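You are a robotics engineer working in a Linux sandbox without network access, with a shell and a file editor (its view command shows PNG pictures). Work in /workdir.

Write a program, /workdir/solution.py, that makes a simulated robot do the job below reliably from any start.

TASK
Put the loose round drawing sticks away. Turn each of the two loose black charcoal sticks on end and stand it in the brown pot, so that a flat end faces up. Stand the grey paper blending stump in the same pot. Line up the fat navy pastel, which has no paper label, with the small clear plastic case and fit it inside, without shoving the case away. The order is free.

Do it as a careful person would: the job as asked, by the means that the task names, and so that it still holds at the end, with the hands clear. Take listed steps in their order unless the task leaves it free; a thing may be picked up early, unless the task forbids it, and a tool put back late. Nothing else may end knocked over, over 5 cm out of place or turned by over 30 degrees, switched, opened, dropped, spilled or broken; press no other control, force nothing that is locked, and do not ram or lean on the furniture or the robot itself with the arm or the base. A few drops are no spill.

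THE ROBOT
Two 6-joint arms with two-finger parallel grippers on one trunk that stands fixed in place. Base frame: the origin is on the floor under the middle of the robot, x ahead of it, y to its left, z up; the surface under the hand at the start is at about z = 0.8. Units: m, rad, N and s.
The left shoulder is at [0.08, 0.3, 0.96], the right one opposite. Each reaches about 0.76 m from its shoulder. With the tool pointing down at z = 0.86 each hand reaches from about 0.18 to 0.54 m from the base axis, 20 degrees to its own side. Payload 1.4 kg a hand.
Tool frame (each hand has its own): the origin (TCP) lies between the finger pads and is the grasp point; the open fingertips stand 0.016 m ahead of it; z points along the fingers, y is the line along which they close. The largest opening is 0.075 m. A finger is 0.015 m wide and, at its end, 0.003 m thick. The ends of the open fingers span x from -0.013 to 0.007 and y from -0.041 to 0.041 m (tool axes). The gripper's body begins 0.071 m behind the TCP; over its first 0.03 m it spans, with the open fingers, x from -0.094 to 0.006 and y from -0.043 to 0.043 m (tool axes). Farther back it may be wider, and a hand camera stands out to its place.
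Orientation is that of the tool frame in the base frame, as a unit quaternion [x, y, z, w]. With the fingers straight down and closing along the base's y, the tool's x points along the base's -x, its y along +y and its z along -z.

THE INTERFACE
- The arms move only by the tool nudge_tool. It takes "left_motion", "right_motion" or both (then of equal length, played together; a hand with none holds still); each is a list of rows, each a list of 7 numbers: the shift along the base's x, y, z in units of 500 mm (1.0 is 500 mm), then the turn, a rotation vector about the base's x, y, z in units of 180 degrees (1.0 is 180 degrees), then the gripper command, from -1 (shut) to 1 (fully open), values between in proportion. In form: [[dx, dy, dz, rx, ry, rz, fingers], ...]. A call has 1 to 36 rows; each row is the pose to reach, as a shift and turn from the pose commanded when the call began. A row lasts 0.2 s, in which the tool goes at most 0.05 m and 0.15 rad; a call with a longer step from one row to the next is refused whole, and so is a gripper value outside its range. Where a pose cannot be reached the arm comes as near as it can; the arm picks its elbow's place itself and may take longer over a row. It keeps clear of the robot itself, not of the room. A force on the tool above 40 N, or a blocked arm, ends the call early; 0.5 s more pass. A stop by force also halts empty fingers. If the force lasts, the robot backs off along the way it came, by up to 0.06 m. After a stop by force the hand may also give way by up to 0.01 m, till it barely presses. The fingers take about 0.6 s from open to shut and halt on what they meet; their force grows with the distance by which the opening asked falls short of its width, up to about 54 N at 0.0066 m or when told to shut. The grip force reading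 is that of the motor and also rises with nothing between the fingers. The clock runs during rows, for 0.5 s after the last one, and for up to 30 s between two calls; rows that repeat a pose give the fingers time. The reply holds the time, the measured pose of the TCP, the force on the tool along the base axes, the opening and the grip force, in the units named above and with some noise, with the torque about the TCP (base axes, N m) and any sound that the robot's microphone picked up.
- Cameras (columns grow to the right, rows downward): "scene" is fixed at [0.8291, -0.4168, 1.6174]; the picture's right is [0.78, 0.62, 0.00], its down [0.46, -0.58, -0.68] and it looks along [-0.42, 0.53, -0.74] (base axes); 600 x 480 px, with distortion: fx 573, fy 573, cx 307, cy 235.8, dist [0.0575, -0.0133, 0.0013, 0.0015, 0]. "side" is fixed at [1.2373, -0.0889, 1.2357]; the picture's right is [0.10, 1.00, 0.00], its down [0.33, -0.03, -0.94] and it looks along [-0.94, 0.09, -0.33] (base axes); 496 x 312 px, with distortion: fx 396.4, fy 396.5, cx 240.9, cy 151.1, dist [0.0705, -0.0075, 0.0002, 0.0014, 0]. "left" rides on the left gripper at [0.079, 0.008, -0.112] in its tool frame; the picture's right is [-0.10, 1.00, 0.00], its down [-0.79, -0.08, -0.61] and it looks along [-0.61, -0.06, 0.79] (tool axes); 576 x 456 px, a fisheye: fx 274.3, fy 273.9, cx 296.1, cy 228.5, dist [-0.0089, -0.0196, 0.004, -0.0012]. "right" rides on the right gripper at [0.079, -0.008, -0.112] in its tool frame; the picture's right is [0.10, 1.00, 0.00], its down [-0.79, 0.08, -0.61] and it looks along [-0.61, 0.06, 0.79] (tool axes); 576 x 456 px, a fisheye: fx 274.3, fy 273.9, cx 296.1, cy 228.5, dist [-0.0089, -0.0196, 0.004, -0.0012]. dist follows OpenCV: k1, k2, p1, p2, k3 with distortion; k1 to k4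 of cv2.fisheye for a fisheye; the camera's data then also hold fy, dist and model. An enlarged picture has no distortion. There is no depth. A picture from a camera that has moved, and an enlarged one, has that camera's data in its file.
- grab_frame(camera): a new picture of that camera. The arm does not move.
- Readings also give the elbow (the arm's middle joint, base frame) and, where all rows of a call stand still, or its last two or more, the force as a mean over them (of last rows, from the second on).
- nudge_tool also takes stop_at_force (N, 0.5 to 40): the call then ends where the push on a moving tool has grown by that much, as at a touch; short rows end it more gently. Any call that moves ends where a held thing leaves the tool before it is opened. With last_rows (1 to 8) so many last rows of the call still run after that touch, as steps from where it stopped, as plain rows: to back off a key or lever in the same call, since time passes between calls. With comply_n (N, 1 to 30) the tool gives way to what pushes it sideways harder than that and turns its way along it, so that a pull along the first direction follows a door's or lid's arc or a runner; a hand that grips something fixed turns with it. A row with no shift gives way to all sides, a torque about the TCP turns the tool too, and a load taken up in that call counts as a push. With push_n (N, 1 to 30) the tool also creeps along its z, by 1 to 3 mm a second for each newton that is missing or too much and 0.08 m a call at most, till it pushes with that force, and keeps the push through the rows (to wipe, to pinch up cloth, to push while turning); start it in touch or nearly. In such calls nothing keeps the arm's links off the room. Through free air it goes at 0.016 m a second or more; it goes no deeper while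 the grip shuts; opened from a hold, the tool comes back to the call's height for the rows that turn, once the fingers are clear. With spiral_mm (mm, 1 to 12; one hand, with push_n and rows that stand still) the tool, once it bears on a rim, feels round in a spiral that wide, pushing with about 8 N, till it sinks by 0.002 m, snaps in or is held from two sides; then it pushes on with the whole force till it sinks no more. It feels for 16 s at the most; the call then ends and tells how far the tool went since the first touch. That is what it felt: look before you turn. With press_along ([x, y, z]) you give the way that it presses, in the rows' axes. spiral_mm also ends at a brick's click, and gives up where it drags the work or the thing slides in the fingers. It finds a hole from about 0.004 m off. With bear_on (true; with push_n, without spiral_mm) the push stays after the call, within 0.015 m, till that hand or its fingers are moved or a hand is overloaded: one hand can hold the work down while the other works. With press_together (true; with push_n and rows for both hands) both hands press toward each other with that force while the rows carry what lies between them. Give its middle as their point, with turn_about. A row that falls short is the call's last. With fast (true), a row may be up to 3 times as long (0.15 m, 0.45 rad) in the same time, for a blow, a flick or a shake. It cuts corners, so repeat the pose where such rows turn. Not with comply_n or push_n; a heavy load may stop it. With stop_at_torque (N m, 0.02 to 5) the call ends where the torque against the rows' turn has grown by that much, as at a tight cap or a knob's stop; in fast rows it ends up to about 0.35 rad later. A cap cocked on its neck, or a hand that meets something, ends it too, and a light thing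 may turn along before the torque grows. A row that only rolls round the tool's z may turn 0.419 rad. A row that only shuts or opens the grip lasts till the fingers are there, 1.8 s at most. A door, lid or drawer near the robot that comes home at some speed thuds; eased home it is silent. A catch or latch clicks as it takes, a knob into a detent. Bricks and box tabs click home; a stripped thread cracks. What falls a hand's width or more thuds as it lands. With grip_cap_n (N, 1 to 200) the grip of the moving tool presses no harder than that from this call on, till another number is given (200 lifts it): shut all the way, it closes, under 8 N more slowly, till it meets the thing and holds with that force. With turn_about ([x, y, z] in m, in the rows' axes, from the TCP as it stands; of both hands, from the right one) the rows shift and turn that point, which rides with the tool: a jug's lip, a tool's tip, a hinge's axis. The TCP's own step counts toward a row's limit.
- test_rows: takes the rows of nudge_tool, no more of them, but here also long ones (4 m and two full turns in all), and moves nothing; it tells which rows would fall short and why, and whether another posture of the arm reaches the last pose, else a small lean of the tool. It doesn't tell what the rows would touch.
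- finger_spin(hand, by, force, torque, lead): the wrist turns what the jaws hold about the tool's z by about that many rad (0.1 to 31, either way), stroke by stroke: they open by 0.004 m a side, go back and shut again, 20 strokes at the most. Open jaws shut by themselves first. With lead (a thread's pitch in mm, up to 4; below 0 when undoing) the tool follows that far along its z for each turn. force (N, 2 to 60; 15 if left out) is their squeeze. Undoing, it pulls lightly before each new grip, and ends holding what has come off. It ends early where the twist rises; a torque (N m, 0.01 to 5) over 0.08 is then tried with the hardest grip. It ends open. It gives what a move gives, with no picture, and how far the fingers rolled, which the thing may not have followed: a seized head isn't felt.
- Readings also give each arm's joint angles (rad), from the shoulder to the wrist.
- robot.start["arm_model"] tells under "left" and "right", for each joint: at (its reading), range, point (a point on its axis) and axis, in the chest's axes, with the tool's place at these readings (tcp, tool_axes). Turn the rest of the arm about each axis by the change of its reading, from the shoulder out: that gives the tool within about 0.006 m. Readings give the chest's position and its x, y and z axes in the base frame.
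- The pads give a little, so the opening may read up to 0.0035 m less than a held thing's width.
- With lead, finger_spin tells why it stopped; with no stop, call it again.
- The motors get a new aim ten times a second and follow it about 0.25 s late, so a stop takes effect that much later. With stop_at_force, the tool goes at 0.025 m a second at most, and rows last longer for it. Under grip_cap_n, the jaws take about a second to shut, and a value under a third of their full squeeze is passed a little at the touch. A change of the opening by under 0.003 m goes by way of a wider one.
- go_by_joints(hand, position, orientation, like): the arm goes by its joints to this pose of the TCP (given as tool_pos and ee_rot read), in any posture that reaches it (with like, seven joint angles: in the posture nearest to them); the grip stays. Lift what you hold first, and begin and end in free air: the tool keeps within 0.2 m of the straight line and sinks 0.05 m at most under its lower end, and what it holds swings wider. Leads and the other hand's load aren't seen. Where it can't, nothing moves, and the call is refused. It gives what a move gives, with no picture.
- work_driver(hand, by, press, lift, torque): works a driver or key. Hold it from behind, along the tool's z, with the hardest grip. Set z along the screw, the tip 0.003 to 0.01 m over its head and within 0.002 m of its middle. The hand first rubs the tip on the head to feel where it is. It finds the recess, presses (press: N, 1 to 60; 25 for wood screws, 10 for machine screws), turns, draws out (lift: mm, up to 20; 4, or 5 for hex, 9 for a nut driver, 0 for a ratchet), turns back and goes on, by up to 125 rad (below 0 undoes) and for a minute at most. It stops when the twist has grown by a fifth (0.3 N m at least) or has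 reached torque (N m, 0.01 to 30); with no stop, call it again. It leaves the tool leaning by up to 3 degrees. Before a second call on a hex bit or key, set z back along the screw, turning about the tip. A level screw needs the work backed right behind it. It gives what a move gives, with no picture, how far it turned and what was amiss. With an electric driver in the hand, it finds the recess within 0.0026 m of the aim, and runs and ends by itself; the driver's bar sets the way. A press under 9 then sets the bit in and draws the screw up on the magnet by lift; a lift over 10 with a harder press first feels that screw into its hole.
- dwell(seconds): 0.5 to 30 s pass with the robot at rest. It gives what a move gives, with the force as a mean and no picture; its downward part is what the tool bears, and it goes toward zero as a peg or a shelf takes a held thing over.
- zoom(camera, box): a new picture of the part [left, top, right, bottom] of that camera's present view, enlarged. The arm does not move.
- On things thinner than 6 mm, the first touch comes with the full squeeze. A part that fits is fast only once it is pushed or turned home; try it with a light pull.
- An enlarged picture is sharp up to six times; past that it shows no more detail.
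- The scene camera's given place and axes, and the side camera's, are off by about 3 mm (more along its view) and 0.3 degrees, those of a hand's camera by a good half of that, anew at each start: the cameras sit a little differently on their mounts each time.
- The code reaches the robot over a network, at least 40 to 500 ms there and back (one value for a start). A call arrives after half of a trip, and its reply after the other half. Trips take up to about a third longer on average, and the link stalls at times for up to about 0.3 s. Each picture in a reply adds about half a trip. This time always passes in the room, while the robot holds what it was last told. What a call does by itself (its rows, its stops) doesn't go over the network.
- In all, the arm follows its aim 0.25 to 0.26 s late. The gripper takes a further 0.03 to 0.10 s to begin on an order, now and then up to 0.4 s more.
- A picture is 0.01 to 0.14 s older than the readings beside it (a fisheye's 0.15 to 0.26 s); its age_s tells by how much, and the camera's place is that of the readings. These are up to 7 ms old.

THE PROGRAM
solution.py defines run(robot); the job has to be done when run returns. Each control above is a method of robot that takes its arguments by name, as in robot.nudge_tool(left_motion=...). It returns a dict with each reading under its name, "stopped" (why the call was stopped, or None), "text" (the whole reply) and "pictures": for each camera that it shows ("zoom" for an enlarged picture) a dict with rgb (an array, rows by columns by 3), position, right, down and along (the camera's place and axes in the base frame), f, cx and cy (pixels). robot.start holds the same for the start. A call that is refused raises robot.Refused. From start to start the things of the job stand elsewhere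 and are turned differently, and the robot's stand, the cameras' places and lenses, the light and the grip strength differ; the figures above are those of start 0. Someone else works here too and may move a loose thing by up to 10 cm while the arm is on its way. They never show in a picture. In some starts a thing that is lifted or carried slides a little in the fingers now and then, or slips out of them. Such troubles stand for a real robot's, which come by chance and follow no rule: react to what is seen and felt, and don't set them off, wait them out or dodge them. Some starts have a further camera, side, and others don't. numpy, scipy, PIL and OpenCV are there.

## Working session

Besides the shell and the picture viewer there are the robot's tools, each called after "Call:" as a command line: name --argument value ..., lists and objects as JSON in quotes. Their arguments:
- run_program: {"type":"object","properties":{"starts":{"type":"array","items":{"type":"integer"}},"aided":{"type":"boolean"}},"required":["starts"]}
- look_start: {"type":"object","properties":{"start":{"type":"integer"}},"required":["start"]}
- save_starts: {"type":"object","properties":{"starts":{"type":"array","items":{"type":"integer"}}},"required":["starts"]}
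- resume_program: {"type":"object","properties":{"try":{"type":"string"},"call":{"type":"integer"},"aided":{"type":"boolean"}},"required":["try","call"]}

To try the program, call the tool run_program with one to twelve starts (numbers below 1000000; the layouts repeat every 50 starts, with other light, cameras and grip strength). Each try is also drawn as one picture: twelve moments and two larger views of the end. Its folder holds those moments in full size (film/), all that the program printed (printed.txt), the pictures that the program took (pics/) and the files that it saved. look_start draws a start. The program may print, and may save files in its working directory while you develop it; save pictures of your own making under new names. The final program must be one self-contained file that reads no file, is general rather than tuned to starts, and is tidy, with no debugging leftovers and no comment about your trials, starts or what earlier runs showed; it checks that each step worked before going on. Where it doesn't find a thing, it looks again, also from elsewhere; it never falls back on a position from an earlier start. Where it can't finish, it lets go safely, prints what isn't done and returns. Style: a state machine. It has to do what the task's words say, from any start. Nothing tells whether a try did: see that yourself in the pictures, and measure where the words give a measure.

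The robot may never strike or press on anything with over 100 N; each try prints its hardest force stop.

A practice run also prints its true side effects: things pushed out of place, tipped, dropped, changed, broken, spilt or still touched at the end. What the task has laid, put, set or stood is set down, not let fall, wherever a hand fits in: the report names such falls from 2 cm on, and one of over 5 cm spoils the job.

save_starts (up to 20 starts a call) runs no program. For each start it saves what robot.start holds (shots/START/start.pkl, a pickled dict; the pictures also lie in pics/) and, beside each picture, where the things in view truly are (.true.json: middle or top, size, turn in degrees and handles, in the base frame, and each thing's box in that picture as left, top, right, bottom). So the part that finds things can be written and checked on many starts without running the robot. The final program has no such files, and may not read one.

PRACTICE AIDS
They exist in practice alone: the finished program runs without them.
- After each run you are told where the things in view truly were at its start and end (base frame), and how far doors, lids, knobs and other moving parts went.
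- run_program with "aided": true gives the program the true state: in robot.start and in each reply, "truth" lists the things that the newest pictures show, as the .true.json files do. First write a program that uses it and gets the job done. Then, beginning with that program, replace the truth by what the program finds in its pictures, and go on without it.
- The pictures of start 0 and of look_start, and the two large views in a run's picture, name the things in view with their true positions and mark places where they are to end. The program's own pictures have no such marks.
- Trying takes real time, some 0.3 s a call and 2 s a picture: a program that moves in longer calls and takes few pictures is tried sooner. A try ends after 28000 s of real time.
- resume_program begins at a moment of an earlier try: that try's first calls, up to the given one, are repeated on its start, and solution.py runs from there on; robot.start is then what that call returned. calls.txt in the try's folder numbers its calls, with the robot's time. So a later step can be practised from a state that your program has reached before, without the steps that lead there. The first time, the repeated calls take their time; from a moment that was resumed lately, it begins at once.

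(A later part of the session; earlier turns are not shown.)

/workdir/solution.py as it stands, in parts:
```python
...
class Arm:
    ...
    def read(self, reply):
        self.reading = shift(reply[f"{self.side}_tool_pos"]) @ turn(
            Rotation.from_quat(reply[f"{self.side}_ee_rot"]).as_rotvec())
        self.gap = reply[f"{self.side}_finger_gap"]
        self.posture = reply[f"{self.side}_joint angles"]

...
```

```bash
cd /workdir && sed -n 1045,1578p solution.py | head -c 29900
```

```text
# ------------------------------------------------------------------ measuring

def search_window(kind, edge):
    """Centre and reach of the part of the table where such a thing can be."""
    if kind is POT:
        return np.array([0.68, 0.03]), (0.24, 0.32)
    return np.array([(edge + 0.74) / 2, 0.02]), ((0.74 - edge) / 2, 0.385)


def near(view, expected, reach, margin=0.0):
    """The thing that best matches an expected one, with its ends in the same order.
    Its score has to pass the least one of its kind by the margin."""
    def unlikeness(thing):
        return (np.linalg.norm(thing.middle - expected.middle) / 0.1
                + abs(line_angle(thing.yaw - expected.yaw)) - 2 * thing.score)

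    kind = expected.kind
    fits = [fit_lying(view, guess, ranged=True)
            for guess in rough_places(view, kind, expected.middle[:2], (reach, reach), 5)]
    seen = min((thing for thing in fits if thing.score >= kind.least_score + margin
                and abs(thing.middle[2] - expected.middle[2]) < 0.035 and lies_free(view, thing)),
               key=unlikeness, default=None)
    if seen and np.cos(seen.yaw - expected.yaw) < 0:
        seen.pose = seen.pose @ turn(np.pi * UP)
    return seen


def refit_stick(view, pose, guess):
    """Fit a held stick, whose weight may have swung it about the fingertips or drawn it out."""
    kind, axis, y = guess.kind, guess.pose[:3, 0], pose[:3, 1]
    pinch = carry(pose, [STICK_PINCH])[0]
    slides = ([turn(-y * swing * DEGREE, pinch) for swing in range(4, 42, 2)]
              + [shift(axis * way) for way in np.arange(0.006, 0.02, 0.002)])
    skews = [shift(y * aside) @ turn(pose[:3, 2] * skew * DEGREE, pinch)
             for aside, skew in product((-0.0015, 0, 0.0015), (-1.5, 0, 1.5))]
    start = max((skew @ slide @ guess.pose for slide, skew in product(slides, skews)),
                key=lambda moved: agreement(view, kind, moved, 0.0012))
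    still = fit(view, guess, [axis, y], [y, np.cross(axis, y)], origin(pose))
    slid = fit(view, Thing(kind, start), [y], [np.cross(start[:3, 0], y)], pinch)
    for stick in (still, slid):
        stick.score = agreement(view, kind, stick.pose, 0.001)
    return slid if slid.score > max(still.score + 0.06, 0.55) else still


def follow_held(view, pose, held):
    """A held thing's pose in the tool frame, after whatever it has slid."""
    guess = Thing(held.kind, pose @ held.pose)
    if held.kind is PASTEL:
        across, down, ray = view.sight_axes(guess.middle)
        seen = fit(View(view.picture, view.eye), guess, [across, down, 2 * ray], [pose[:3, 2]])
    else:
        seen = refit_stick(view, pose, guess)
    if seen.score < held.kind.least_score - 0.05:
        seen = guess
    view.hide(seen.surface, margin=3)
    return Thing(held.kind, np.linalg.inv(pose) @ seen.pose, seen.score)


def sight_pot(view, expected):
    """The pot from close by: where it is, and how it seems to lean; None if it isn't there.
    The camera may point amiss, but its distance from the pot is known well."""
    def brown_share(pose):
        inside = view.sample(interior(POT, *outlines(view, POT, pose)[0][1:]))
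        return np.mean(~(inside[..., 1] > usual - 0.2))

    def merit(pot):
        farther = np.linalg.norm(pot.middle - view.eye) - np.linalg.norm(expected.middle - view.eye)
        return agreement(view, POT, pot.pose, 0.0012) - 2 * abs(farther)

    usual = np.nanmedian(view.colours[..., 1])
    across, down, ray = view.sight_axes(expected.middle)
    steps, fits = np.arange(-0.048, 0.049, 0.006), []
    for depth in (-0.015, 0.01):
        guesses = sorted((shift(a * across + b * down + depth * ray) @ expected.pose
                          for a, b in product(steps, steps)),
                         key=lambda pose: -agreement(view, POT, pose, 0.003))
        fits += [fit(view, Thing(POT, pose), [across, down, 2 * ray], 0.7 * np.eye(3)[:2],
                     origin(pose) + UP * POT.height / 2)
                 for pose in [pose for pose in guesses[:20] if brown_share(pose) > 0.62][:3]]
    return max((pot for pot in fits if pot.score >= POT.least_score), key=merit, default=None)


def sight_case(view, expected):
    """The case from close by, with the tilt that it seems to have; None if it isn't there.
    Nearer fits are favoured, since the inner faces of its walls outline a case farther off."""
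    def merit(case):
        return agreement(view, CASE, case.pose, 0.001) - 2 * np.linalg.norm(case.middle - view.eye)

    fits = []
    for case in filter(None, (expected, near(view, expected, 0.035))):
        along, across = case.pose[:3, :2].T
        ray = view.sight_axes(case.middle)[2]
        fits += [fit(view, Thing(CASE, shift(depth * ray + way * along) @ case.pose),
                     [along, across, 2 * ray], [UP, across])
                 for depth, way in ((0, 0), (-0.01, -0.004), (-0.01, 0.004))]
    return max((case for case in fits if case.score >= CASE.least_score), key=merit, default=None)


def pot_mouth(view, pot):
    """Colours on a patch that covers the pot's mouth and what stands out of it."""
    return view.sample(level_grid(pot.middle[:2], (0.06, 0.06), 0.001, TABLE + POT.height + 0.01))


def has_gained(before, after):
    """Does one patch show something as wide as a stick that the other lacks?"""
    change = np.nan_to_num(after - before)
    changed = (np.abs(change - np.median(change, (0, 1))) > (0.3, 0.2)).any(-1)
    return cv2.morphologyEx(np.uint8(changed), cv2.MORPH_OPEN, np.ones((4, 4))).sum() > 60


def lies_in(pastel, case):
    along, across, _ = (pastel.middle - case.middle) @ case.pose[:3, :3]
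    return (abs(along) < 0.036 and abs(across) < 0.008
            and abs(line_angle(pastel.yaw - case.yaw)) < 12 * DEGREE)


# ----------------------------------------------------------- the state machine

class State(Enum):
    SURVEY = auto()
    CHOOSE = auto()
    APPROACH = auto()
    GRIP = auto()
    STAND = auto()
    ALIGN = auto()
    INSERT = auto()
    RELOCATE = auto()
    LAY = auto()
    FINISH = auto()
    END = auto()


class Job:
    """Each state is a method that does one step, checks it and returns the next state."""
    MOST_FETCHES = 20
    ORDER = {CHARCOAL: 0, STUMP: 4, PASTEL: 6}

    def __init__(self, robot):
        self.robot = robot
        self.arms = {side: Arm(robot, side) for side in SHOULDERS}
        self.world = self.plan = self.held = None
        self.seen = None  # what the hand is making for, as its camera last showed it
        self.source = None  # the tool's pose at which the held thing was gripped
        self.stowing = None  # how the hand holds the pastel once that lies in the case
        self.stood = []  # kinds of the sticks seen to stand in the pot
        self.released = None  # kind of a stick let go in the pot and not yet seen there
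        self.mouth = None  # the pot's mouth at the last survey
        self.boxed = False
        self.mirages = []  # things that the hand's camera did not bear out
        self.fetches = self.retries = 0

    @property
    def arm(self):
        return self.arms[self.plan.grasp.side]

    def wanted(self):
        """How many things of each kind should be in sight on the table."""
        return {POT: 1, PASTEL: int(not self.boxed), CASE: int(not self.boxed),
                CHARCOAL: 2 - self.stood.count(CHARCOAL), STUMP: 1 - self.stood.count(STUMP)}

    def grab(self, camera):
        return View(self.robot.grab_frame(camera=camera)["pictures"][camera])

    def enlarge(self, scene, points):
        """An enlarged scene picture round some points."""
        pixels = scene.pixels(points)
        size = np.array(scene.colours.shape[1::-1])
        half = size / 2 * np.clip(1.3 * (np.ptp(pixels, axis=0) / size).max(), 0.25, 1)
        centre = np.clip((pixels.min(0) + pixels.max(0)) / 2, half, size - half)
        frame = [int(edge) for edge in (*(centre - half), *(centre + half))]
        return View(self.robot.zoom(camera="scene", box=frame)["pictures"]["zoom"])

    def spot(self, scene, kind, edge, count, hidden=()):
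        """Things of one kind in the scene picture; doubtful ones are checked in an enlargement.
        More than the count are only believed if they are plain to see."""
        things, plain = [], kind.least_score + 0.2
        for guess in find(scene, kind, *search_window(kind, edge), leniency=0.15)[:count + 3]:
            surplus = sum(thing.score > plain for thing in things) >= count
            if surplus and guess.score < plain:
                break
            if guess.score < 0.8 or surplus:
                close = self.enlarge(scene, guess.surface)
                for thing in hidden:
                    close.hide(thing.surface)
                guess = max(find(close, kind, guess.middle, (0.012, 0.012), 2, leniency=1),
                            key=lambda thing: thing.score)
            if self.is_credible(scene, guess, things):
                things.append(guess)
        things.sort(key=lambda thing: 0.2 * self.doubts(thing) - thing.score)
        return things[:count] + [thing for thing in things[count:]
                                 if thing.score > plain and not self.doubts(thing)]

    def doubts(self, thing):
        """How often the hand's camera has looked for this thing in vain."""
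        return sum(other.kind is thing.kind and other.coincides(thing) for other in self.mirages)

    def is_credible(self, view, thing, known, margin=0.0):
        return (thing.score >= thing.kind.least_score + margin + 0.08 * self.doubts(thing)
                and lies_free(view, thing)
                and not any(other.kind is thing.kind and other.distance_to(thing.middle) < 0.003
                            for other in known))

    def other_views(self, scene):
        """Further pictures of the table, from ever farther afield."""
        for centre in product((0.38, 0.62), (-0.25, 0.0, 0.25)):
            patch = level_grid(centre, (0.14, 0.14), 0.0699, TABLE)
            yield self.enlarge(scene, patch.reshape(-1, 3))
        if "side" in self.robot.start["pictures"]:
            yield self.grab("side")
        for arm in self.arms.values():
            sign = np.sign(SHOULDERS[arm.side][1])
            for x, y in ((0.33, 0.25), (0.33, 0.08), (0.46, 0.12)):
                arm.swing(shift([x, sign * y, 0.97]) @ tool_axes(np.pi - sign * 0.5, -0.35),
                          self.world)
                yield arm.look()
            arm.park(self.world)

    def survey(self):
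        """Clear the view, see what the last step did, and find what is left."""
        for arm in self.arms.values():
            arm.park(self.world)
        scene = self.grab("scene")
        edge = table_edge(scene)
        things = self.spot(scene, POT, edge, 1)[:1]
        if things:
            mouth = pot_mouth(self.enlarge(scene, things[0].surface), things[0])
            if self.released and (self.mouth is None or has_gained(self.mouth, mouth)):
                self.stood.append(self.released)
            self.mouth = mouth
        elif self.released:
            self.stood.append(self.released)
        self.released = None
        for kind in STICKS:
            things += self.spot(scene, kind, edge, self.wanted()[kind])
        pastels = self.spot(scene, PASTEL, edge, 1)[:1]
        for pastel in pastels:
            scene.hide(pastel.surface, margin=1)
        things += pastels + self.spot(scene, CASE, edge, 1, pastels)[:1]
        self.world = World(scene, edge, things, self.arms)
        self.search(scene)
        pastel, case = self.world.one(PASTEL), self.world.one(CASE)
        if pastel and case:
            self.boxed = lies_in(pastel, case)
        return State.CHOOSE

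    def search(self, scene):
        """Look again, also from elsewhere, for things that the scene picture didn't show."""
        def missing():
            return [kind for kind, count in self.wanted().items()
                    if sum(thing.kind is kind for thing in self.world.things) < count]

        for view in self.other_views(scene) if missing() else ():
            for kind in missing():
                for thing in find(view, kind, *search_window(kind, self.world.edge)):
                    if kind in missing() and self.is_credible(view, thing, self.world.things, 0.12):
                        self.world.swap(None, thing)
            if not missing():
                break

    def loose(self):
        return [thing for thing in self.world.things
                if thing.kind in STICKS or thing.kind is PASTEL and not self.boxed]

    def choose(self):
        """Take up the thing that is easiest to stow next."""
        world = self.world
        plans = [best_plan(world, thing, len(self.stood)) for thing in self.loose()
                 if world.one(POT if thing.kind in STICKS else CASE)]
        plans = [plan for plan in plans if plan]
        if not plans or self.fetches >= self.MOST_FETCHES:
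            return State.FINISH
        self.plan = min(plans, key=lambda plan: plan.cost + self.ORDER[plan.thing.kind]
                        + 20 * (self.wanted()[plan.thing.kind] < 1))
        self.fetches += 1
        self.retries = 0
        return State.APPROACH

    def note_setback(self):
        self.arm.setbacks.append(self.plan.grasp.pose(self.plan.thing))

    def give_up_grasp(self):
        self.note_setback()
        return State.SURVEY

    def approach(self):
        """Bring the open hand over the thing, and see whether it lies as planned."""
        arm, world, thing = self.arm, self.world, self.plan.thing
        for other in self.arms.values():
            if other is not arm:
                other.park(world)
        arm.opening = approach_gap(thing.kind)
        if not arm.swing(raised(self.plan.grasp.pose(thing), HOVER), world):
            return self.give_up_grasp()
        self.seen = seen = near(arm.look(), thing, 0.06, margin=0.055)
        if seen is None:
            self.mirages.append(thing)
            return self.give_up_grasp()
        leeway = 0.038 + 0.006 * len(arm.setbacks)  # an arm that keeps missing misreads its place
        if (np.linalg.norm((seen.middle - thing.middle)[:2]) > leeway
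                or abs(line_angle(seen.yaw - thing.yaw)) > 15 * DEGREE):
            return self.give_up_grasp()
        return State.GRIP

    def straddle_stick(self, seen):
        """Set the fingertips on the table on both sides of a stick; returns it as seen then."""
        arm, grasp = self.arm, self.plan.grasp
        for _ in range(3):
            if not arm.touch_table(grasp.reachable_pose(seen.laid_flat())):
                return None
            seen = near(arm.look(), seen.laid_flat(), 0.025, margin=-0.1)  # in the hand's shade
            if seen is None:
                return None
            pose = grasp.reachable_pose(seen.laid_flat())
            if (np.linalg.norm(arm.miss(pose, STICK_PINCH)[:2]) < 0.005
                    and abs(turn_between(arm.pose, pose)[2]) < 6 * DEGREE):
                break
        return seen.laid_flat()

    def straddle_pastel(self, seen):
        """Steer the fingertips to the pastel's ends by eye; returns it as seen then."""
        arm, grasp = self.arm, self.plan.grasp
        for _ in range(4):
            if not arm.settle(grasp.reachable_pose(seen), 0.0012, PASTEL_PINCH):
                return None
            view = arm.look()
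            tracked = fit_lying(view, seen, ranged=True)  # quick, as the arm sags while it waits
            seen = tracked if tracked.score > 0.75 else near(view, seen, 0.025)
            if seen is None:
                return None
            miss = arm.miss(grasp.reachable_pose(seen), PASTEL_PINCH) @ arm.pose[:3, :3]
            if (np.abs(miss) < (0.002, 0.004, 0.002)).all():
                break
        return seen

    def grip(self):
        """Get the fingers round the thing, shut them and lift it."""
        arm, thing = self.arm, self.plan.thing
        seen = (self.straddle_stick if thing.kind in STICKS else self.straddle_pastel)(self.seen)
        if seen is None:
            return self.give_up_grasp()
        if thing.kind is CHARCOAL:  # fingers that shut from farther off may overshoot and crush it
            arm.set_fingers(CHARCOAL.width + 0.001, NO_CAP)
        arm.set_fingers(0)
        self.source, self.held = arm.pose, as_gripped(arm.pose, seen, self.plan.grasp)
        if not arm.holds(thing.kind):
            arm.set_fingers(approach_gap(thing.kind))
            return self.give_up_grasp()
        if thing.kind is STUMP and arm.gap > CHARCOAL.width + 0.001:
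            arm.set_fingers(0, FIRM_GRIP)
        self.world.swap(thing)
        arm.rise(HOVER + 0.02)
        if self.plan.stopover or not arm.holds(thing.kind):
            return State.LAY
        return State.STAND if thing.kind in STICKS else State.ALIGN

    def stand(self):
        """Turn the held stick on end, lower it into the pot and let go of it there."""
        arm, world, kind, slot = self.arm, self.world, self.held.kind, len(self.stood)
        self.held = follow_held(arm.look(), arm.pose, self.held)
        poses = pot_poses(world, arm.side, self.held, world.one(POT), slot, margin=0.0)
        if poses is None:
            self.note_setback()
            return State.LAY
        arm.misread = 0.0
        if not arm.swing(poses[0], world, self.held):
            return State.LAY
        arm.play([arm.pose], rest=5)  # a long arm sways for a while
        if not arm.holds(kind):
            return State.LAY
        view = arm.look()
        self.held = follow_held(view, arm.pose, self.held)
        pot = sight_pot(view, world.one(POT))
        if pot is None:
            return State.RELOCATE
        levelling = turn(np.cross(pot.pose[:3, 2], UP), origin(arm.pose))
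        askew = np.linalg.inv(arm.pose) @ levelling @ arm.pose
        pot = Thing(POT, levelling @ pot.pose)
        stick = Thing(kind, askew @ self.held.pose)
        poses = (pot_poses(world, arm.side, stick, pot, slot, margin=0.003)
                 or pot_poses(world, arm.side, stick, pot, slot, margin=-0.003))
        if poses is None:
            self.note_setback()
            return State.LAY
        lookout, entry, seated, _ = poses
        if not (arm.go(raised(entry, 0.035), pace=0.015) and arm.go(entry, pace=0.008)):
            return State.LAY
        left = arm.lower(seated, foot_of(stick))
        if 0.012 < left < POT.height - 0.02 and arm.holds(kind):
            arm.wiggle(0.008 * arm.pose[:3, 1], 0.004)
            left = arm.lower(seated, foot_of(stick))
        if left > 0.025 and arm.holds(kind):
            arm.go(raised(entry, 0.045), raised(lookout, 0.04))
            return State.RELOCATE
        arm.set_fingers(approach_gap(kind))
        self.released = kind
        arm.go(raised(entry, 0.01), raised(lookout, 0.01), pace=0.015)
        return State.SURVEY

    def seat(self):
        """The tool's pose at which the held pastel would lie in the case as last seen."""
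        case = self.seen
        rest = case.middle + UP * (FLOOR + (PASTEL.height - CASE.height) / 2)
        pose = self.stowing.reachable_pose(case)
        skew = line_angle(case.yaw - Thing(PASTEL, pose @ self.held.pose).yaw)
        return pinned(turn(skew * UP) @ pose, self.held.middle, rest)

    def gauge(self):
        """Look at the held pastel and the case. Returns how far the pastel is from its seat:
        along the case, across it and above it; None if one of the two is gone."""
        arm = self.arm
        if not arm.holds(PASTEL):
            return None
        view = arm.look()
        self.held = follow_held(view, arm.pose, self.held)
        case = sight_case(view, self.seen)
        if case is None:
            return None
        self.seen = case
        return -arm.miss(self.seat(), self.held.middle) @ case.pose[:3, :3]

    def align(self):
        """Carry the pastel over the case and line the two up by eye."""
        arm, world = self.arm, self.world
        self.seen, self.stowing = world.one(CASE), case_grasp(world, arm.side)
        if self.stowing is None:
            return State.LAY
        hover = raised(self.seat(), CASE_DEPTH + 0.025)
        arm.swing(hover, world, self.held)
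        if np.linalg.norm(arm.miss(hover)[:2]) > 0.012:
            arm.settle(hover, 0.008)
        for _ in range(6):
            offset = self.gauge()
            if offset is None:
                return State.RELOCATE
            if ((np.abs(offset) < (0.008, 0.0012, CASE_DEPTH + 0.004)).all()
                    and abs(turn_between(arm.pose, self.seat())[2]) < 1.5 * DEGREE):
                break
            height = CASE_DEPTH + (0.006 if offset[2] > CASE_DEPTH + 0.015 else 0.0)
            arm.settle(raised(self.seat(), height), 0.001, self.held.middle)
        return State.INSERT if abs(offset[1]) < 0.003 else State.RELOCATE

    def insert(self):
        """Ease the pastel down till its lower half is in the case, and let go of it there.
        Any deeper, the tapering fingers would wedge in the case."""
        arm = self.arm
        aim = raised(self.seat(), 0.0125)
        for _ in range(2):  # sticky joints may leave it short at first
            arm.go(aim, pace=0.004)
            short = -arm.miss(aim, self.held.middle)
            astray = abs(short @ self.seen.pose[:3, 1])
            if not 0.003 < short[2] < 0.007 or astray > 0.0025:
                break
        if not arm.holds(PASTEL):
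            return State.LAY
        if (short[2] > 0.007 or astray > 0.004) and self.retries < 2:
            self.retries += 1
            arm.rise(0.025, pace=0.008)
            return State.ALIGN
        if short[2] > 0.003:
            arm.rise(short[2] / 2)
        # Fingers that open while they leave the case cannot lift it with them.
        for opening, height in ((approach_gap(CASE), 0.018), (FULL_GAP, 0.045)):
            arm.set_fingers(opening)
            arm.rise(height, pace=0.008)
        view, case = arm.look(), self.seen
        pastel = near(view, Thing(PASTEL, case.pose), 0.03)
        if pastel:
            view.hide(pastel.surface, margin=3)
            self.boxed = lies_in(pastel, near(view, case, 0.02) or case)
        return State.SURVEY

    def peer_at_case(self):
        """The case as seen from beside its place, where the fingers hide less of the table."""
        arm, world, seat = self.arm, self.world, self.seat()
        steps = np.array([[-0.06, 0, 0], [-0.04, -0.08, 0], [-0.04, 0.08, 0]]) @ seat[:3, :3].T
        poses = shift(steps * [1, 1, 0]) @ seat
        costs = awkwardness(world, arm.side, poses, arm.gap, world.one(CASE)) + [0, 1, 1]
        if np.isinf(costs).all():
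            return None
        arm.swing(raised(poses[np.argmin(costs)], CASE_DEPTH + 0.035), world, self.held)
        view = arm.look()
        self.held = follow_held(view, arm.pose, self.held)
        case = near(view, self.seen.laid_flat(), 0.11, margin=0.1)
        return case and case.laid_flat()

    def relocate(self):
        """The pot or the case wasn't where it should be: find it anew, with the thing in hand."""
        arm, world, kind = self.arm, self.world, self.held.kind
        old = world.one(CASE if kind is PASTEL else POT)
        self.retries += 1
        if self.retries > 2:
            self.note_setback()
        if self.retries > 2 or not arm.holds(kind):
            return State.LAY
        new = self.peer_at_case() if kind is PASTEL else None
        if new is None:
            arm.swing(raised(self.source, HOVER + 0.01), world, self.held)
            new = next((thing for thing in self.spot(self.grab("scene"), old.kind, world.edge, 1)
                        if thing.score > old.score - 0.15), None)
        if new is None or not arm.holds(kind):
            return State.LAY
        world.swap(old, new)
        return State.ALIGN if kind is PASTEL else State.STAND

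    def lay(self):
        """Set down what is still in the hand: at its stopover, or else where it came from."""
        arm, world, pose = self.arm, self.world, self.source
        if self.plan.stopover:
            options = grasps(world, arm.side, self.plan.stopover,
                             [self.plan.grasp.lean / DEGREE], 0)
            pose = next(option for option in options if not option.flip).pose(self.plan.stopover)
        if arm.laden:
            arm.swing(raised(pose, HOVER), world, self.held)
        if arm.laden:
            arm.touch_table(pose)
            arm.set_fingers(max(approach_gap(self.held.kind), arm.gap + 0.02))
            arm.rise(HOVER + 0.02, pace=0.01)
        return State.SURVEY

    def finish(self):
        for arm in self.arms.values():
            arm.park(self.world)
        undone = [f"a {kind.name} is not seen to stand in the pot" for kind in STICKS
                  for _ in range(max(self.wanted()[kind],
                                     sum(thing.kind is kind for thing in self.loose())))]
        undone += ["the navy pastel is not seen to lie in its case"] * (not self.boxed)
        print("Not done: " + "; ".join(undone) if undone else "Everything is put away.")
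        return State.END


def run(robot):
    job, state = Job(robot), State.SURVEY
    while state is not State.END:
        state = getattr(job, state.name.lower())()
```

```bash
cd /workdir && python3 -c "import ast;ast.parse(open('solution.py').read());print('ok')" && (python3 -m pyflakes solution.py 2>&1 | head) ; grep -n "open(\|pickle\|truth\|import " solution.py; md5sum solution.py; cp solution.py dev/cand_061.py; ls runs | sed 's/.*start//' | sort -n | uniq | tr '\n' ' '
```

```text
ok
python3.13: No module named pyflakes
10:from dataclasses import dataclass
11:from enum import Enum, auto
12:from itertools import product
14:import cv2
15:import numpy as np
16:from scipy.spatial.transform import Rotation
e6346909a438a6b490450ff3738a7b96  solution.py
0 1 2 3 4 5 6 7 8 9 10 11 12 13 14 15 16 17 18 19 20 21 22 23 24 25 26 27 28 29 30 31 32 33 34 35 36 37 38 39 40 41 42 43 44 45 46 47 48 49 108 111 116 125 126 129 132 141 142 145 146 147 203 218 233 244 256 302 304 306 314 315 317 320 322 324 330 335 339 401 403 408 409 411 418 419 426 428 431 500 504 511 512 519 523 529 534 539 544 548 606 614 625 1000 1001 1005 1007 1010 1012 1013 1021 1023 1027 1038 1043 
```

Call:
run_program --starts '[1052,1056,1063,1067,1070,1074,1079,1081,1085,1091,1094,1098]' --aided false

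```text
start 1052: the program ran to its end; ended at 400 s after 191 calls; force stops 0; side effects: none; picture: runs/061_start1052/film.png
truly, at the start (base frame, m): charcoal stick middle [0.549, 0.082, 0.805], turned 31.0 degrees; brush water pot middle [0.738, 0.137, 0.842], turned 85.0 degrees; charcoal stick middle [0.378, 0.161, 0.805], turned -5.0 degrees; paper blending stump middle [0.485, 0.003, 0.807], turned 175.0 degrees; fat pastel middle [0.32, -0.112, 0.811], turned -29.0 degrees; clear case top [0.478, -0.12, 0.804], turned 89.0 degrees; clear pastel case middle [0.478, -0.12, 0.813], turned 89.0 degrees; blue working pastel middle [0.644, 0.299, 0.812], turned -7.0 degrees; green working pastel middle [0.644, 0.227, 0.812], turned -7.0 degrees; pastel dish middle [0.65, 0.28, 0.807], turned -94.0 degrees; yellow working pastel middle [0.656, 0.263, 0.812], turned -1.0 degrees; red working pastel middle [0.656, 0.335, 0.812], turned -1.0 degrees; square pastel middle [0.61, -0.501, 0.815], turned -90.0 degrees; square pastel middle [0.63, -0.5, 0.815], turned -90.0 degrees; square pastel middle [0.65, -0.5, 0.815], turned -90.0 degrees; square pastel middle [0.61, -0.548, 0.815], turned -89.0 degrees
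truly, at the end (base frame, m): charcoal stick middle [0.749, 0.156, 0.865], turned -133.0 degrees; brush water pot middle [0.738, 0.137, 0.842], turned 85.0 degrees; charcoal stick middle [0.747, 0.116, 0.865], turned -90.0 degrees; paper blending stump middle [0.752, 0.138, 0.866], turned -160.0 degrees; fat pastel middle [0.479, -0.117, 0.815], turned -89.0 degrees; clear case top [0.48, -0.121, 0.804], turned 91.0 degrees; square pastel middle [0.61, -0.454, 0.815], turned -90.0 degrees; square pastel middle [0.61, -0.501, 0.815], turned -90.0 degrees; square pastel middle [0.61, -0.548, 0.815], turned -89.0 degrees; square pastel middle [0.63, -0.454, 0.815], turned -89.0 degrees; square pastel middle [0.63, -0.5, 0.815], turned -90.0 degrees; square pastel middle [0.61, -0.594, 0.815], turned -90.0 degrees; square pastel middle [0.63, -0.548, 0.814], turned -90.0 degrees; clear pastel case middle [0.48, -0.121, 0.813], turned 91.0 degrees; square pastel middle [0.65, -0.453, 0.815], turned -90.0 degrees
Everything is put away.

start 1056: the program ran to its end; ended at 307 s after 167 calls; force stops 0; side effects: none; picture: runs/061_start1056/film.png
truly, at the start (base frame, m): charcoal stick middle [0.542, 0.121, 0.805], turned -81.0 degrees; brush water pot middle [0.65, -0.061, 0.842], turned -137.0 degrees; charcoal stick middle [0.342, 0.04, 0.805], turned 94.0 degrees; paper blending stump middle [0.405, -0.019, 0.807], turned -110.0 degrees; fat pastel middle [0.428, -0.183, 0.811], turned 178.0 degrees; clear case top [0.464, -0.263, 0.804], turned -152.0 degrees; clear pastel case middle [0.464, -0.263, 0.813], turned -152.0 degrees; blue working pastel middle [0.644, 0.249, 0.812], turned -7.0 degrees; red working pastel middle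 [0.656, 0.285, 0.812], turned -1.0 degrees; pastel dish middle [0.65, 0.23, 0.807], turned -94.0 degrees; yellow working pastel middle [0.656, 0.213, 0.812], turned -1.0 degrees; green working pastel middle [0.644, 0.177, 0.812], turned -7.0 degrees; square pastel middle [0.61, -0.504, 0.815], turned -90.0 degrees; square pastel middle [0.63, -0.504, 0.815], turned -89.0 degrees; sanguine pastel pencil middle [0.69, 0.42, 0.804], turned -2.0 degrees; square pastel middle [0.61, -0.551, 0.815], turned -90.0 degrees
truly, at the end (base frame, m): charcoal stick middle [0.646, -0.076, 0.86], turned 114.0 degrees; brush water pot middle [0.65, -0.061, 0.842], turned -137.0 degrees; charcoal stick middle [0.662, -0.08, 0.865], turned 104.0 degrees; paper blending stump middle [0.664, -0.067, 0.867], turned 130.0 degrees; fat pastel middle [0.461, -0.264, 0.815], turned -154.0 degrees; clear case top [0.464, -0.263, 0.804], turned -152.0 degrees; clear pastel case middle [0.464, -0.263, 0.813], turned -152.0 degrees; square pastel middle [0.61, -0.504, 0.815], turned -90.0 degrees; square pastel middle [0.61, -0.551, 0.815], turned -90.0 degrees; square pastel middle [0.61, -0.598, 0.815], turned -89.0 degrees; square pastel middle [0.63, -0.504, 0.815], turned -89.0 degrees; square pastel middle [0.63, -0.55, 0.815], turned -90.0 degrees; square pastel middle [0.61, -0.644, 0.815], turned -90.0 degrees
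Everything is put away.

start 1063: the program ran to its end; ended at 675 s after 393 calls; force stops 0; side effects: none; picture: runs/061_start1063/film.png
truly, at the start (base frame, m): charcoal stick middle [0.473, 0.058, 0.805], turned -166.0 degrees; brush water pot middle [0.664, 0.018, 0.842], turned 160.0 degrees; charcoal stick middle [0.355, 0.271, 0.805], turned 9.0 degrees; paper blending stump middle [0.265, 0.25, 0.807], turned 86.0 degrees; fat pastel middle [0.377, -0.002, 0.811], turned 150.0 degrees; clear case top [0.339, -0.132, 0.804], turned 126.0 degrees; clear pastel case middle [0.339, -0.132, 0.813], turned 126.0 degrees; square pastel middle [0.56, -0.404, 0.815], turned -90.0 degrees; green working pastel middle [0.594, 0.277, 0.812], turned -7.0 degrees; blue working pastel middle [0.594, 0.349, 0.812], turned -7.0 degrees; square pastel middle [0.58, -0.404, 0.815], turned -89.0 degrees; yellow working pastel middle [0.606, 0.313, 0.812], turned -1.0 degrees; pastel dish middle [0.6, 0.33, 0.807], turned -94.0 degrees; square pastel middle [0.56, -0.451, 0.815], turned -90.0 degrees; square pastel middle [0.6, -0.403, 0.815], turned -90.0 degrees; red working pastel middle [0.606, 0.385, 0.812], turned -1.0 degrees
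truly, at the end (base frame, m): charcoal stick middle [0.666, -0.005, 0.865], turned 76.0 degrees; brush water pot middle [0.664, 0.018, 0.842], turned 160.0 degrees; charcoal stick middle [0.686, 0.012, 0.865], turned -44.0 degrees; paper blending stump middle [0.668, 0.024, 0.876], turned 168.0 degrees; fat pastel middle [0.338, -0.133, 0.815], turned 126.0 degrees; clear case top [0.337, -0.134, 0.804], turned 125.0 degrees; square pastel middle [0.56, -0.451, 0.815], turned -90.0 degrees; square pastel middle [0.56, -0.498, 0.815], turned -89.0 degrees; square pastel middle [0.56, -0.404, 0.815], turned -90.0 degrees; square pastel middle [0.56, -0.544, 0.815], turned -90.0 degrees; clear pastel case middle [0.337, -0.134, 0.813], turned 125.0 degrees; square pastel middle [0.58, -0.45, 0.815], turned -90.0 degrees; square pastel middle [0.58, -0.498, 0.814], turned -90.0 degrees; square pastel middle [0.56, -0.592, 0.815], turned -90.0 degrees; square pastel middle [0.58, -0.404, 0.815], turned -89.0 degrees; square pastel middle [0.58, -0.545, 0.814], turned -90.0 degrees
Everything is put away.

start 1067: the program ran to its end; ended at 296 s after 146 calls; force stops 0; side effects: none; picture: runs/061_start1067/film.png
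truly, at the start (base frame, m): charcoal stick middle [0.503, 0.033, 0.805], turned -58.0 degrees; brush water pot middle [0.762, 0.044, 0.842], turned -7.0 degrees; charcoal stick middle [0.404, -0.025, 0.805], turned 54.0 degrees; paper blending stump middle [0.336, 0.155, 0.807], turned -114.0 degrees; fat pastel middle [0.299, -0.052, 0.811], turned 85.0 degrees; clear case top [0.377, -0.187, 0.804], turned -120.0 degrees; clear pastel case middle [0.377, -0.187, 0.813], turned -120.0 degrees; blue working pastel middle [0.594, 0.249, 0.812], turned -7.0 degrees; red working pastel middle [0.606, 0.285, 0.812], turned -1.0 degrees; pastel dish middle [0.6, 0.23, 0.807], turned -94.0 degrees; yellow working pastel middle [0.606, 0.213, 0.812], turned -1.0 degrees; green working pastel middle [0.594, 0.177, 0.812], turned -7.0 degrees; square pastel middle [0.56, -0.504, 0.815], turned -90.0 degrees; sanguine pastel pencil middle [0.64, 0.42, 0.804], turned -2.0 degrees; square pastel middle [0.58, -0.504, 0.815], turned -89.0 degrees; indigo pastel pencil middle [0.64, 0.455, 0.804], turned 2.0 degrees
truly, at the end (base frame, m): charcoal stick middle [0.782, 0.032, 0.865], turned 5.0 degrees; brush water pot middle [0.762, 0.044, 0.842], turned -7.0 degrees; charcoal stick middle [0.766, 0.059, 0.86], turned 117.0 degrees; paper blending stump middle [0.746, 0.057, 0.872], turned 129.0 degrees; fat pastel middle [0.375, -0.19, 0.815], turned 61.0 degrees; clear case top [0.376, -0.187, 0.804], turned -119.0 degrees; clear pastel case middle [0.376, -0.187, 0.813], turned -119.0 degrees; square pastel middle [0.56, -0.504, 0.815], turned -90.0 degrees; square pastel middle [0.58, -0.504, 0.815], turned -89.0 degrees; square pastel middle [0.6, -0.503, 0.815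], turned -90.0 degrees; square pastel middle [0.6, -0.55, 0.815], turned -90.0 degrees; square pastel middle [0.6, -0.597, 0.815], turned -89.0 degrees; square pastel middle [0.62, -0.503, 0.815], turned -90.0 degrees; square pastel middle [0.62, -0.551, 0.815], turned -90.0 degrees; indigo pastel pencil middle [0.64, 0.455, 0.804], turned 2.0 degrees; sanguine pastel pencil middle [0.64, 0.42, 0.804], turned -2.0 degrees
Everything is put away.

start 1070: the program ran to its end; ended at 348 s after 149 calls; force stops 0; side effects: none; picture: runs/061_start1070/film.png
truly, at the start (base frame, m): charcoal stick middle [0.55, 0.16, 0.805], turned -90.0 degrees; brush water pot middle [0.73, 0.042, 0.842], turned -101.0 degrees; charcoal stick middle [0.507, 0.241, 0.805], turned -71.0 degrees; paper blending stump middle [0.361, 0.168, 0.807], turned -167.0 degrees; fat pastel middle [0.422, -0.07, 0.811], turned 79.0 degrees; clear case top [0.428, 0.024, 0.804], turned 157.0 degrees; square pastel middle [0.61, -0.404, 0.815], turned -90.0 degrees; green working pastel middle [0.644, 0.277, 0.812], turned -7.0 degrees; blue working pastel middle [0.644, 0.349, 0.812], turned -7.0 degrees; pastel dish middle [0.65, 0.33, 0.807], turned -94.0 degrees; yellow working pastel middle [0.656, 0.313, 0.812], turned -1.0 degrees; square pastel middle [0.61, -0.451, 0.815], turned -90.0 degrees; red working pastel middle [0.656, 0.385, 0.812], turned -1.0 degrees; square pastel middle [0.63, -0.45, 0.815], turned -90.0 degrees; clear pastel case middle [0.428, 0.024, 0.813], turned 157.0 degrees; square pastel middle [0.61, -0.498, 0.815], turned -89.0 degrees
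truly, at the end (base frame, m): charcoal stick middle [0.733, 0.021, 0.864], turned 110.0 degrees; brush water pot middle [0.73, 0.042, 0.842], turned -101.0 degrees; charcoal stick middle [0.75, 0.054, 0.865], turned -179.0 degrees; paper blending stump middle [0.75, 0.032, 0.874], turned 137.0 degrees; fat pastel middle [0.429, 0.023, 0.815], turned 157.0 degrees; clear case top [0.428, 0.025, 0.804], turned 157.0 degrees; square pastel middle [0.61, -0.451, 0.815], turned -90.0 degrees; square pastel middle [0.61, -0.404, 0.815], turned -90.0 degrees; square pastel middle [0.61, -0.498, 0.815], turned -89.0 degrees; square pastel middle [0.61, -0.544, 0.815], turned -90.0 degrees; square pastel middle [0.63, -0.45, 0.815], turned -90.0 degrees; square pastel middle [0.63, -0.404, 0.815], turned -89.0 degrees; square pastel middle [0.63, -0.498, 0.814], turned -90.0 degrees; square pastel middle [0.61, -0.592, 0.815], turned -90.0 degrees; square pastel middle [0.63, -0.545, 0.814], turned -90.0 degrees; square pastel middle [0.65, -0.45, 0.815], turned -90.0 degrees
Everything is put away.

start 1074: the program ran to its end; ended at 340 s after 164 calls; force stops 0; side effects: none; picture: runs/061_start1074/film.png
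truly, at the start (base frame, m): charcoal stick middle [0.533, 0.196, 0.805], turned 70.0 degrees; brush water pot middle [0.627, 0.112, 0.842], turned 81.0 degrees; charcoal stick middle [0.453, 0.028, 0.805], turned -128.0 degrees; paper blending stump middle [0.362, 0.165, 0.807], turned 139.0 degrees; fat pastel middle [0.366, -0.069, 0.811], turned -35.0 degrees; clear case top [0.473, -0.199, 0.804], turned 103.0 degrees; clear pastel case middle [0.473, -0.199, 0.813], turned 103.0 degrees; blue working pastel middle [0.644, 0.299, 0.812], turned -7.0 degrees; green working pastel middle [0.644, 0.227, 0.812], turned -7.0 degrees; pastel dish middle [0.65, 0.28, 0.807], turned -94.0 degrees; red working pastel middle [0.656, 0.335, 0.812], turned -1.0 degrees; yellow working pastel middle [0.656, 0.263, 0.812], turned -1.0 degrees; square pastel middle [0.61, -0.454, 0.815], turned -90.0 degrees; square pastel middle [0.63, -0.454, 0.815], turned -89.0 degrees; square pastel middle [0.61, -0.501, 0.815], turned -90.0 degrees; square pastel middle [0.65, -0.453, 0.815], turned -90.0 degrees
truly, at the end (base frame, m): charcoal stick middle [0.649, 0.115, 0.864], turned 155.0 degrees; brush water pot middle [0.627, 0.112, 0.842], turned 81.0 degrees; charcoal stick middle [0.625, 0.089, 0.865], turned 92.0 degrees; paper blending stump middle [0.643, 0.096, 0.873], turned 125.0 degrees; fat pastel middle [0.472, -0.202, 0.815], turned -76.0 degrees; clear case top [0.471, -0.2, 0.804], turned 104.0 degrees; clear pastel case middle [0.471, -0.2, 0.813], turned 104.0 degrees; square pastel middle [0.61, -0.454, 0.815], turned -90.0 degrees; square pastel middle [0.61, -0.501, 0.815], turned -90.0 degrees; square pastel middle [0.61, -0.548, 0.815], turned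 -89.0 degrees; square pastel middle [0.61, -0.594, 0.815], turned -90.0 degrees; square pastel middle [0.63, -0.454, 0.815], turned -89.0 degrees; square pastel middle [0.63, -0.5, 0.815], turned -90.0 degrees; square pastel middle [0.63, -0.548, 0.814], turned -90.0 degrees; square pastel middle [0.61, -0.642, 0.815], turned -90.0 degrees; square pastel middle [0.63, -0.595, 0.814], turned -90.0 degrees
Everything is put away.

start 1079: the program ran to its end; ended at 417 s after 184 calls; force stops 0; side effects: none; picture: runs/061_start1079/film.png
truly, at the start (base frame, m): charcoal stick middle [0.551, 0.088, 0.805], turned 98.0 degrees; brush water pot middle [0.764, 0.001, 0.842], turned 32.0 degrees; charcoal stick middle [0.473, 0.17, 0.805], turned 116.0 degrees; paper blending stump middle [0.41, 0.11, 0.807], turned -90.0 degrees; fat pastel middle [0.359, 0.047, 0.811], turned -168.0 degrees; clear case top [0.527, -0.122, 0.804], turned -57.0 degrees; clear pastel case middle [0.527, -0.122, 0.813], turned -57.0 degrees; blue working pastel middle [0.644, 0.299, 0.812], turned -7.0 degrees; pastel dish middle [0.65, 0.28, 0.807], turned -94.0 degrees; green working pastel middle [0.644, 0.227, 0.812], turned -7.0 degrees; red working pastel middle [0.656, 0.335, 0.812], turned -1.0 degrees; yellow working pastel middle [0.656, 0.263, 0.812], turned -1.0 degrees; square pastel middle [0.61, -0.454, 0.815], turned -90.0 degrees; square pastel middle [0.63, -0.454, 0.815], turned -89.0 degrees; square pastel middle [0.61, -0.501, 0.815], turned -90.0 degrees; square pastel middle [0.65, -0.453, 0.815], turned -90.0 degrees
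truly, at the end (base frame, m): charcoal stick middle [0.759, 0.013, 0.86], turned 76.0 degrees; brush water pot middle [0.764, 0.001, 0.842], turned 31.0 degrees; charcoal stick middle [0.75, -0.006, 0.86], turned 165.0 degrees; paper blending stump middle [0.778, -0.004, 0.867], turned -50.0 degrees; fat pastel middle [0.526, -0.118, 0.815], turned 120.0 degrees; clear case top [0.527, -0.122, 0.804], turned -60.0 degrees; square pastel middle [0.61, -0.454, 0.815], turned -90.0 degrees; square pastel middle [0.61, -0.501, 0.815], turned -90.0 degrees; square pastel middle [0.61, -0.548, 0.815], turned -89.0 degrees; square pastel middle [0.63, -0.454, 0.815], turned -89.0 degrees; square pastel middle [0.61, -0.594, 0.815], turned -90.0 degrees; square pastel middle [0.63, -0.5, 0.815], turned -90.0 degrees; square pastel middle [0.63, -0.548, 0.814], turned -90.0 degrees; square pastel middle [0.61, -0.642, 0.815], turned -90.0 degrees; square pastel middle [0.65, -0.453, 0.815], turned -90.0 degrees; square pastel middle [0.63, -0.595, 0.814], turned -90.0 degrees
Everything is put away.

start 1081: the program ran to its end; ended at 330 s after 173 calls; force stops 0; side effects: none; picture: runs/061_start1081/film.png
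truly, at the start (base frame, m): charcoal stick middle [0.529, 0.179, 0.805], turned -98.0 degrees; brush water pot middle [0.779, 0.129, 0.842], turned 69.0 degrees; charcoal stick middle [0.358, 0.11, 0.805], turned 166.0 degrees; paper blending stump middle [0.336, 0.249, 0.807], turned 123.0 degrees; fat pastel middle [0.361, -0.089, 0.811], turned -26.0 degrees; clear case top [0.514, -0.147, 0.804], turned 60.0 degrees; clear pastel case middle [0.514, -0.147, 0.813], turned 60.0 degrees; square pastel middle [0.61, -0.404, 0.815], turned -90.0 degrees; green working pastel middle [0.644, 0.277, 0.812], turned -7.0 degrees; blue working pastel middle [0.644, 0.349, 0.812], turned -7.0 degrees; pastel dish middle [0.65, 0.33, 0.807], turned -94.0 degrees; square pastel middle [0.63, -0.404, 0.815], turned -89.0 degrees; yellow working pastel middle [0.656, 0.313, 0.812], turned -1.0 degrees; square pastel middle [0.61, -0.451, 0.815], turned -90.0 degrees; red working pastel middle [0.656, 0.385, 0.812], turned -1.0 degrees; square pastel middle [0.63, -0.45, 0.815], turned -90.0 degrees
truly, at the end (base frame, m): charcoal stick middle [0.798, 0.145, 0.866], turned -115.0 degrees; brush water pot middle [0.779, 0.129, 0.842], turned 69.0 degrees; charcoal stick middle [0.78, 0.106, 0.865], turned -80.0 degrees; paper blending stump middle [0.801, 0.12, 0.875], turned 153.0 degrees; fat pastel middle [0.513, -0.145, 0.815], turned -120.0 degrees; clear case top [0.513, -0.147, 0.804], turned 60.0 degrees; square pastel middle [0.61, -0.451, 0.815], turned -90.0 degrees; square pastel middle [0.61, -0.498, 0.815], turned -89.0 degrees; square pastel middle [0.61, -0.404, 0.815], turned -90.0 degrees; square pastel middle [0.63, -0.45, 0.815], turned -90.0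 degrees; square pastel middle [0.63, -0.498, 0.814], turned -90.0 degrees; square pastel middle [0.63, -0.404, 0.815], turned -89.0 degrees; square pastel middle [0.63, -0.545, 0.814], turned -90.0 degrees
Everything is put away.

start 1085: the program ran to its end; ended at 324 s after 169 calls; force stops 0; side effects: none; picture: runs/061_start1085/film.png
truly, at the start (base frame, m): charcoal stick middle [0.55, 0.06, 0.805], turned -90.0 degrees; brush water pot middle [0.599, -0.071, 0.842], turned -62.0 degrees; charcoal stick middle [0.471, 0.124, 0.805], turned -92.0 degrees; paper blending stump middle [0.426, 0.02, 0.807], turned 166.0 degrees; fat pastel middle [0.469, -0.105, 0.811], turned 56.0 degrees; clear case top [0.494, -0.263, 0.804], turned -6.0 degrees; clear pastel case middle [0.494, -0.263, 0.813], turned -6.0 degrees; blue working pastel middle [0.644, 0.249, 0.812], turned -7.0 degrees; red working pastel middle [0.656, 0.285, 0.812], turned -1.0 degrees; pastel dish middle [0.65, 0.23, 0.807], turned -94.0 degrees; yellow working pastel middle [0.656, 0.213, 0.812], turned -1.0 degrees; green working pastel middle [0.644, 0.177, 0.812], turned -7.0 degrees; square pastel middle [0.61, -0.504, 0.815], turned -90.0 degrees; square pastel middle [0.63, -0.504, 0.815], turned -89.0 degrees; sanguine pastel pencil middle [0.69, 0.42, 0.804], turned -2.0 degrees; square pastel middle [0.65, -0.503, 0.815], turned -90.0 degrees
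truly, at the end (base frame, m): charcoal stick middle [0.593, -0.094, 0.866], turned 83.0 degrees; brush water pot middle [0.599, -0.071, 0.842], turned -62.0 degrees; charcoal stick middle [0.616, -0.053, 0.866], turned -162.0 degrees; paper blending stump middle [0.61, -0.062, 0.875], turned 61.0 degrees; fat pastel middle [0.493, -0.264, 0.815], turned 174.0 degrees; clear case top [0.494, -0.263, 0.804], turned -6.0 degrees; clear pastel case middle [0.494, -0.263, 0.813], turned -6.0 degrees; square pastel middle [0.61, -0.504, 0.815], turned -90.0 degrees; square pastel middle [0.61, -0.551, 0.815], turned -90.0 degrees; square pastel middle [0.61, -0.598, 0.815], turned -89.0 degrees; square pastel middle [0.63, -0.504, 0.815], turned -89.0 degrees
Everything is put away.

start 1091: the program ran to its end; ended at 341 s after 164 calls; force stops 0; side effects: none; picture: runs/061_start1091/film.png
truly, at the start (base frame, m): charcoal stick middle [0.486, 0.092, 0.805], turned -22.0 degrees; brush water pot middle [0.587, -0.055, 0.842], turned 178.0 degrees; charcoal stick middle [0.404, 0.044, 0.805], turned 91.0 degrees; paper blending stump middle [0.326, 0.201, 0.807], turned -33.0 degrees; fat pastel middle [0.321, -0.017, 0.811], turned -47.0 degrees; clear case top [0.348, -0.206, 0.804], turned 14.0 degrees; clear pastel case middle [0.348, -0.206, 0.813], turned 14.0 degrees; blue working pastel middle [0.594, 0.299, 0.812], turned -7.0 degrees; pastel dish middle [0.6, 0.28, 0.807], turned -94.0 degrees; green working pastel middle [0.594, 0.227, 0.812], turned -7.0 degrees; red working pastel middle [0.606, 0.335, 0.812], turned -1.0 degrees; yellow working pastel middle [0.606, 0.263, 0.812], turned -1.0 degrees; square pastel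 middle [0.56, -0.454, 0.815], turned -90.0 degrees; square pastel middle [0.58, -0.454, 0.815], turned -89.0 degrees; square pastel middle [0.6, -0.453, 0.815], turned -90.0 degrees; square pastel middle [0.56, -0.501, 0.815], turned -90.0 degrees
truly, at the end (base frame, m): charcoal stick middle [0.598, -0.047, 0.86], turned 180.0 degrees; brush water pot middle [0.587, -0.055, 0.842], turned 178.0 degrees; charcoal stick middle [0.602, -0.036, 0.866], turned -108.0 degrees; paper blending stump middle [0.607, -0.064, 0.873], turned -13.0 degrees; fat pastel middle [0.349, -0.207, 0.815], turned -165.0 degrees; clear case top [0.348, -0.206, 0.804], turned 14.0 degrees; clear pastel case middle [0.348, -0.206, 0.813], turned 14.0 degrees; square pastel middle [0.56, -0.454, 0.815], turned -90.0 degrees; square pastel middle [0.56, -0.501, 0.815], turned -90.0 degrees; square pastel middle [0.56, -0.548, 0.815], turned -89.0 degrees; square pastel middle [0.58, -0.454, 0.815], turned -89.0 degrees; square pastel middle [0.58, -0.5, 0.815], turned -90.0 degrees; square pastel middle [0.56, -0.594, 0.815], turned -90.0 degrees; square pastel middle [0.58, -0.548, 0.814], turned -90.0 degrees; square pastel middle [0.6, -0.453, 0.815], turned -90.0 degrees; square pastel middle [0.6, -0.5, 0.815], turned -90.0 degrees
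Everything is put away.

start 1094: the program ran to its end; ended at 329 s after 162 calls; force stops 0; side effects: none; picture: runs/061_start1094/film.png
truly, at the start (base frame, m): charcoal stick middle [0.6, 0.06, 0.805], turned -90.0 degrees; brush water pot middle [0.7, -0.036, 0.842], turned -93.0 degrees; charcoal stick middle [0.538, 0.1, 0.805], turned -74.0 degrees; paper blending stump middle [0.428, 0.155, 0.807], turned 128.0 degrees; fat pastel middle [0.532, -0.097, 0.811], turned 129.0 degrees; clear case top [0.557, -0.216, 0.804], turned 14.0 degrees; clear pastel case middle [0.557, -0.216, 0.813], turned 14.0 degrees; blue working pastel middle [0.694, 0.249, 0.812], turned -7.0 degrees; red working pastel middle [0.706, 0.285, 0.812], turned -1.0 degrees; pastel dish middle [0.7, 0.23, 0.807], turned -94.0 degrees; yellow working pastel middle [0.706, 0.213, 0.812], turned -1.0 degrees; green working pastel middle [0.694, 0.177, 0.812], turned -7.0 degrees; square pastel middle [0.66, -0.504, 0.815], turned -90.0 degrees; sanguine pastel pencil middle [0.74, 0.42, 0.804], turned -2.0 degrees; square pastel middle [0.66, -0.551, 0.815], turned -90.0 degrees; indigo pastel pencil middle [0.74, 0.455, 0.804], turned 2.0 degrees
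truly, at the end (base frame, m): charcoal stick middle [0.717, -0.025, 0.864], turned -163.0 degrees; brush water pot middle [0.7, -0.036, 0.842], turned -93.0 degrees; charcoal stick middle [0.715, -0.053, 0.865], turned 160.0 degrees; paper blending stump middle [0.711, -0.032, 0.873], turned 27.0 degrees; fat pastel middle [0.558, -0.217, 0.815], turned 14.0 degrees; clear case top [0.557, -0.218, 0.804], turned 14.0 degrees; clear pastel case middle [0.557, -0.218, 0.813], turned 14.0 degrees
Everything is put away.

start 1098: the program ran to its end; ended at 374 s after 151 calls; force stops 0; side effects: none; picture: runs/061_start1098/film.png
truly, at the start (base frame, m): charcoal stick middle [0.575, 0.024, 0.805], turned 98.0 degrees; brush water pot middle [0.728, 0.036, 0.842], turned 32.0 degrees; charcoal stick middle [0.528, 0.066, 0.805], turned -87.0 degrees; paper blending stump middle [0.436, 0.151, 0.807], turned 134.0 degrees; fat pastel middle [0.472, 0.011, 0.811], turned 29.0 degrees; clear case top [0.428, -0.137, 0.804], turned -116.0 degrees; clear pastel case middle [0.428, -0.137, 0.813], turned -116.0 degrees; blue working pastel middle [0.694, 0.299, 0.812], turned -7.0 degrees; square pastel middle [0.66, -0.454, 0.815], turned -90.0 degrees; green working pastel middle [0.694, 0.227, 0.812], turned -7.0 degrees; pastel dish middle [0.7, 0.28, 0.807], turned -94.0 degrees; yellow working pastel middle [0.706, 0.263, 0.812], turned -1.0 degrees; red working pastel middle [0.706, 0.335, 0.812], turned -1.0 degrees; square pastel middle [0.68, -0.454, 0.815], turned -89.0 degrees; square pastel middle [0.66, -0.501, 0.815], turned -90.0 degrees; square pastel middle [0.7, -0.453, 0.815], turned -90.0 degrees
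truly, at the end (base frame, m): charcoal stick middle [0.751, 0.049, 0.866], turned 66.0 degrees; brush water pot middle [0.728, 0.036, 0.842], turned 32.0 degrees; charcoal stick middle [0.745, 0.027, 0.863], turned 174.0 degrees; paper blending stump middle [0.741, 0.046, 0.876], turned -152.0 degrees; fat pastel middle [0.429, -0.134, 0.815], turned 63.0 degrees; clear case top [0.427, -0.139, 0.804], turned -116.0 degrees; clear pastel case middle [0.427, -0.139, 0.813], turned -116.0 degrees
Everything is put away.
```

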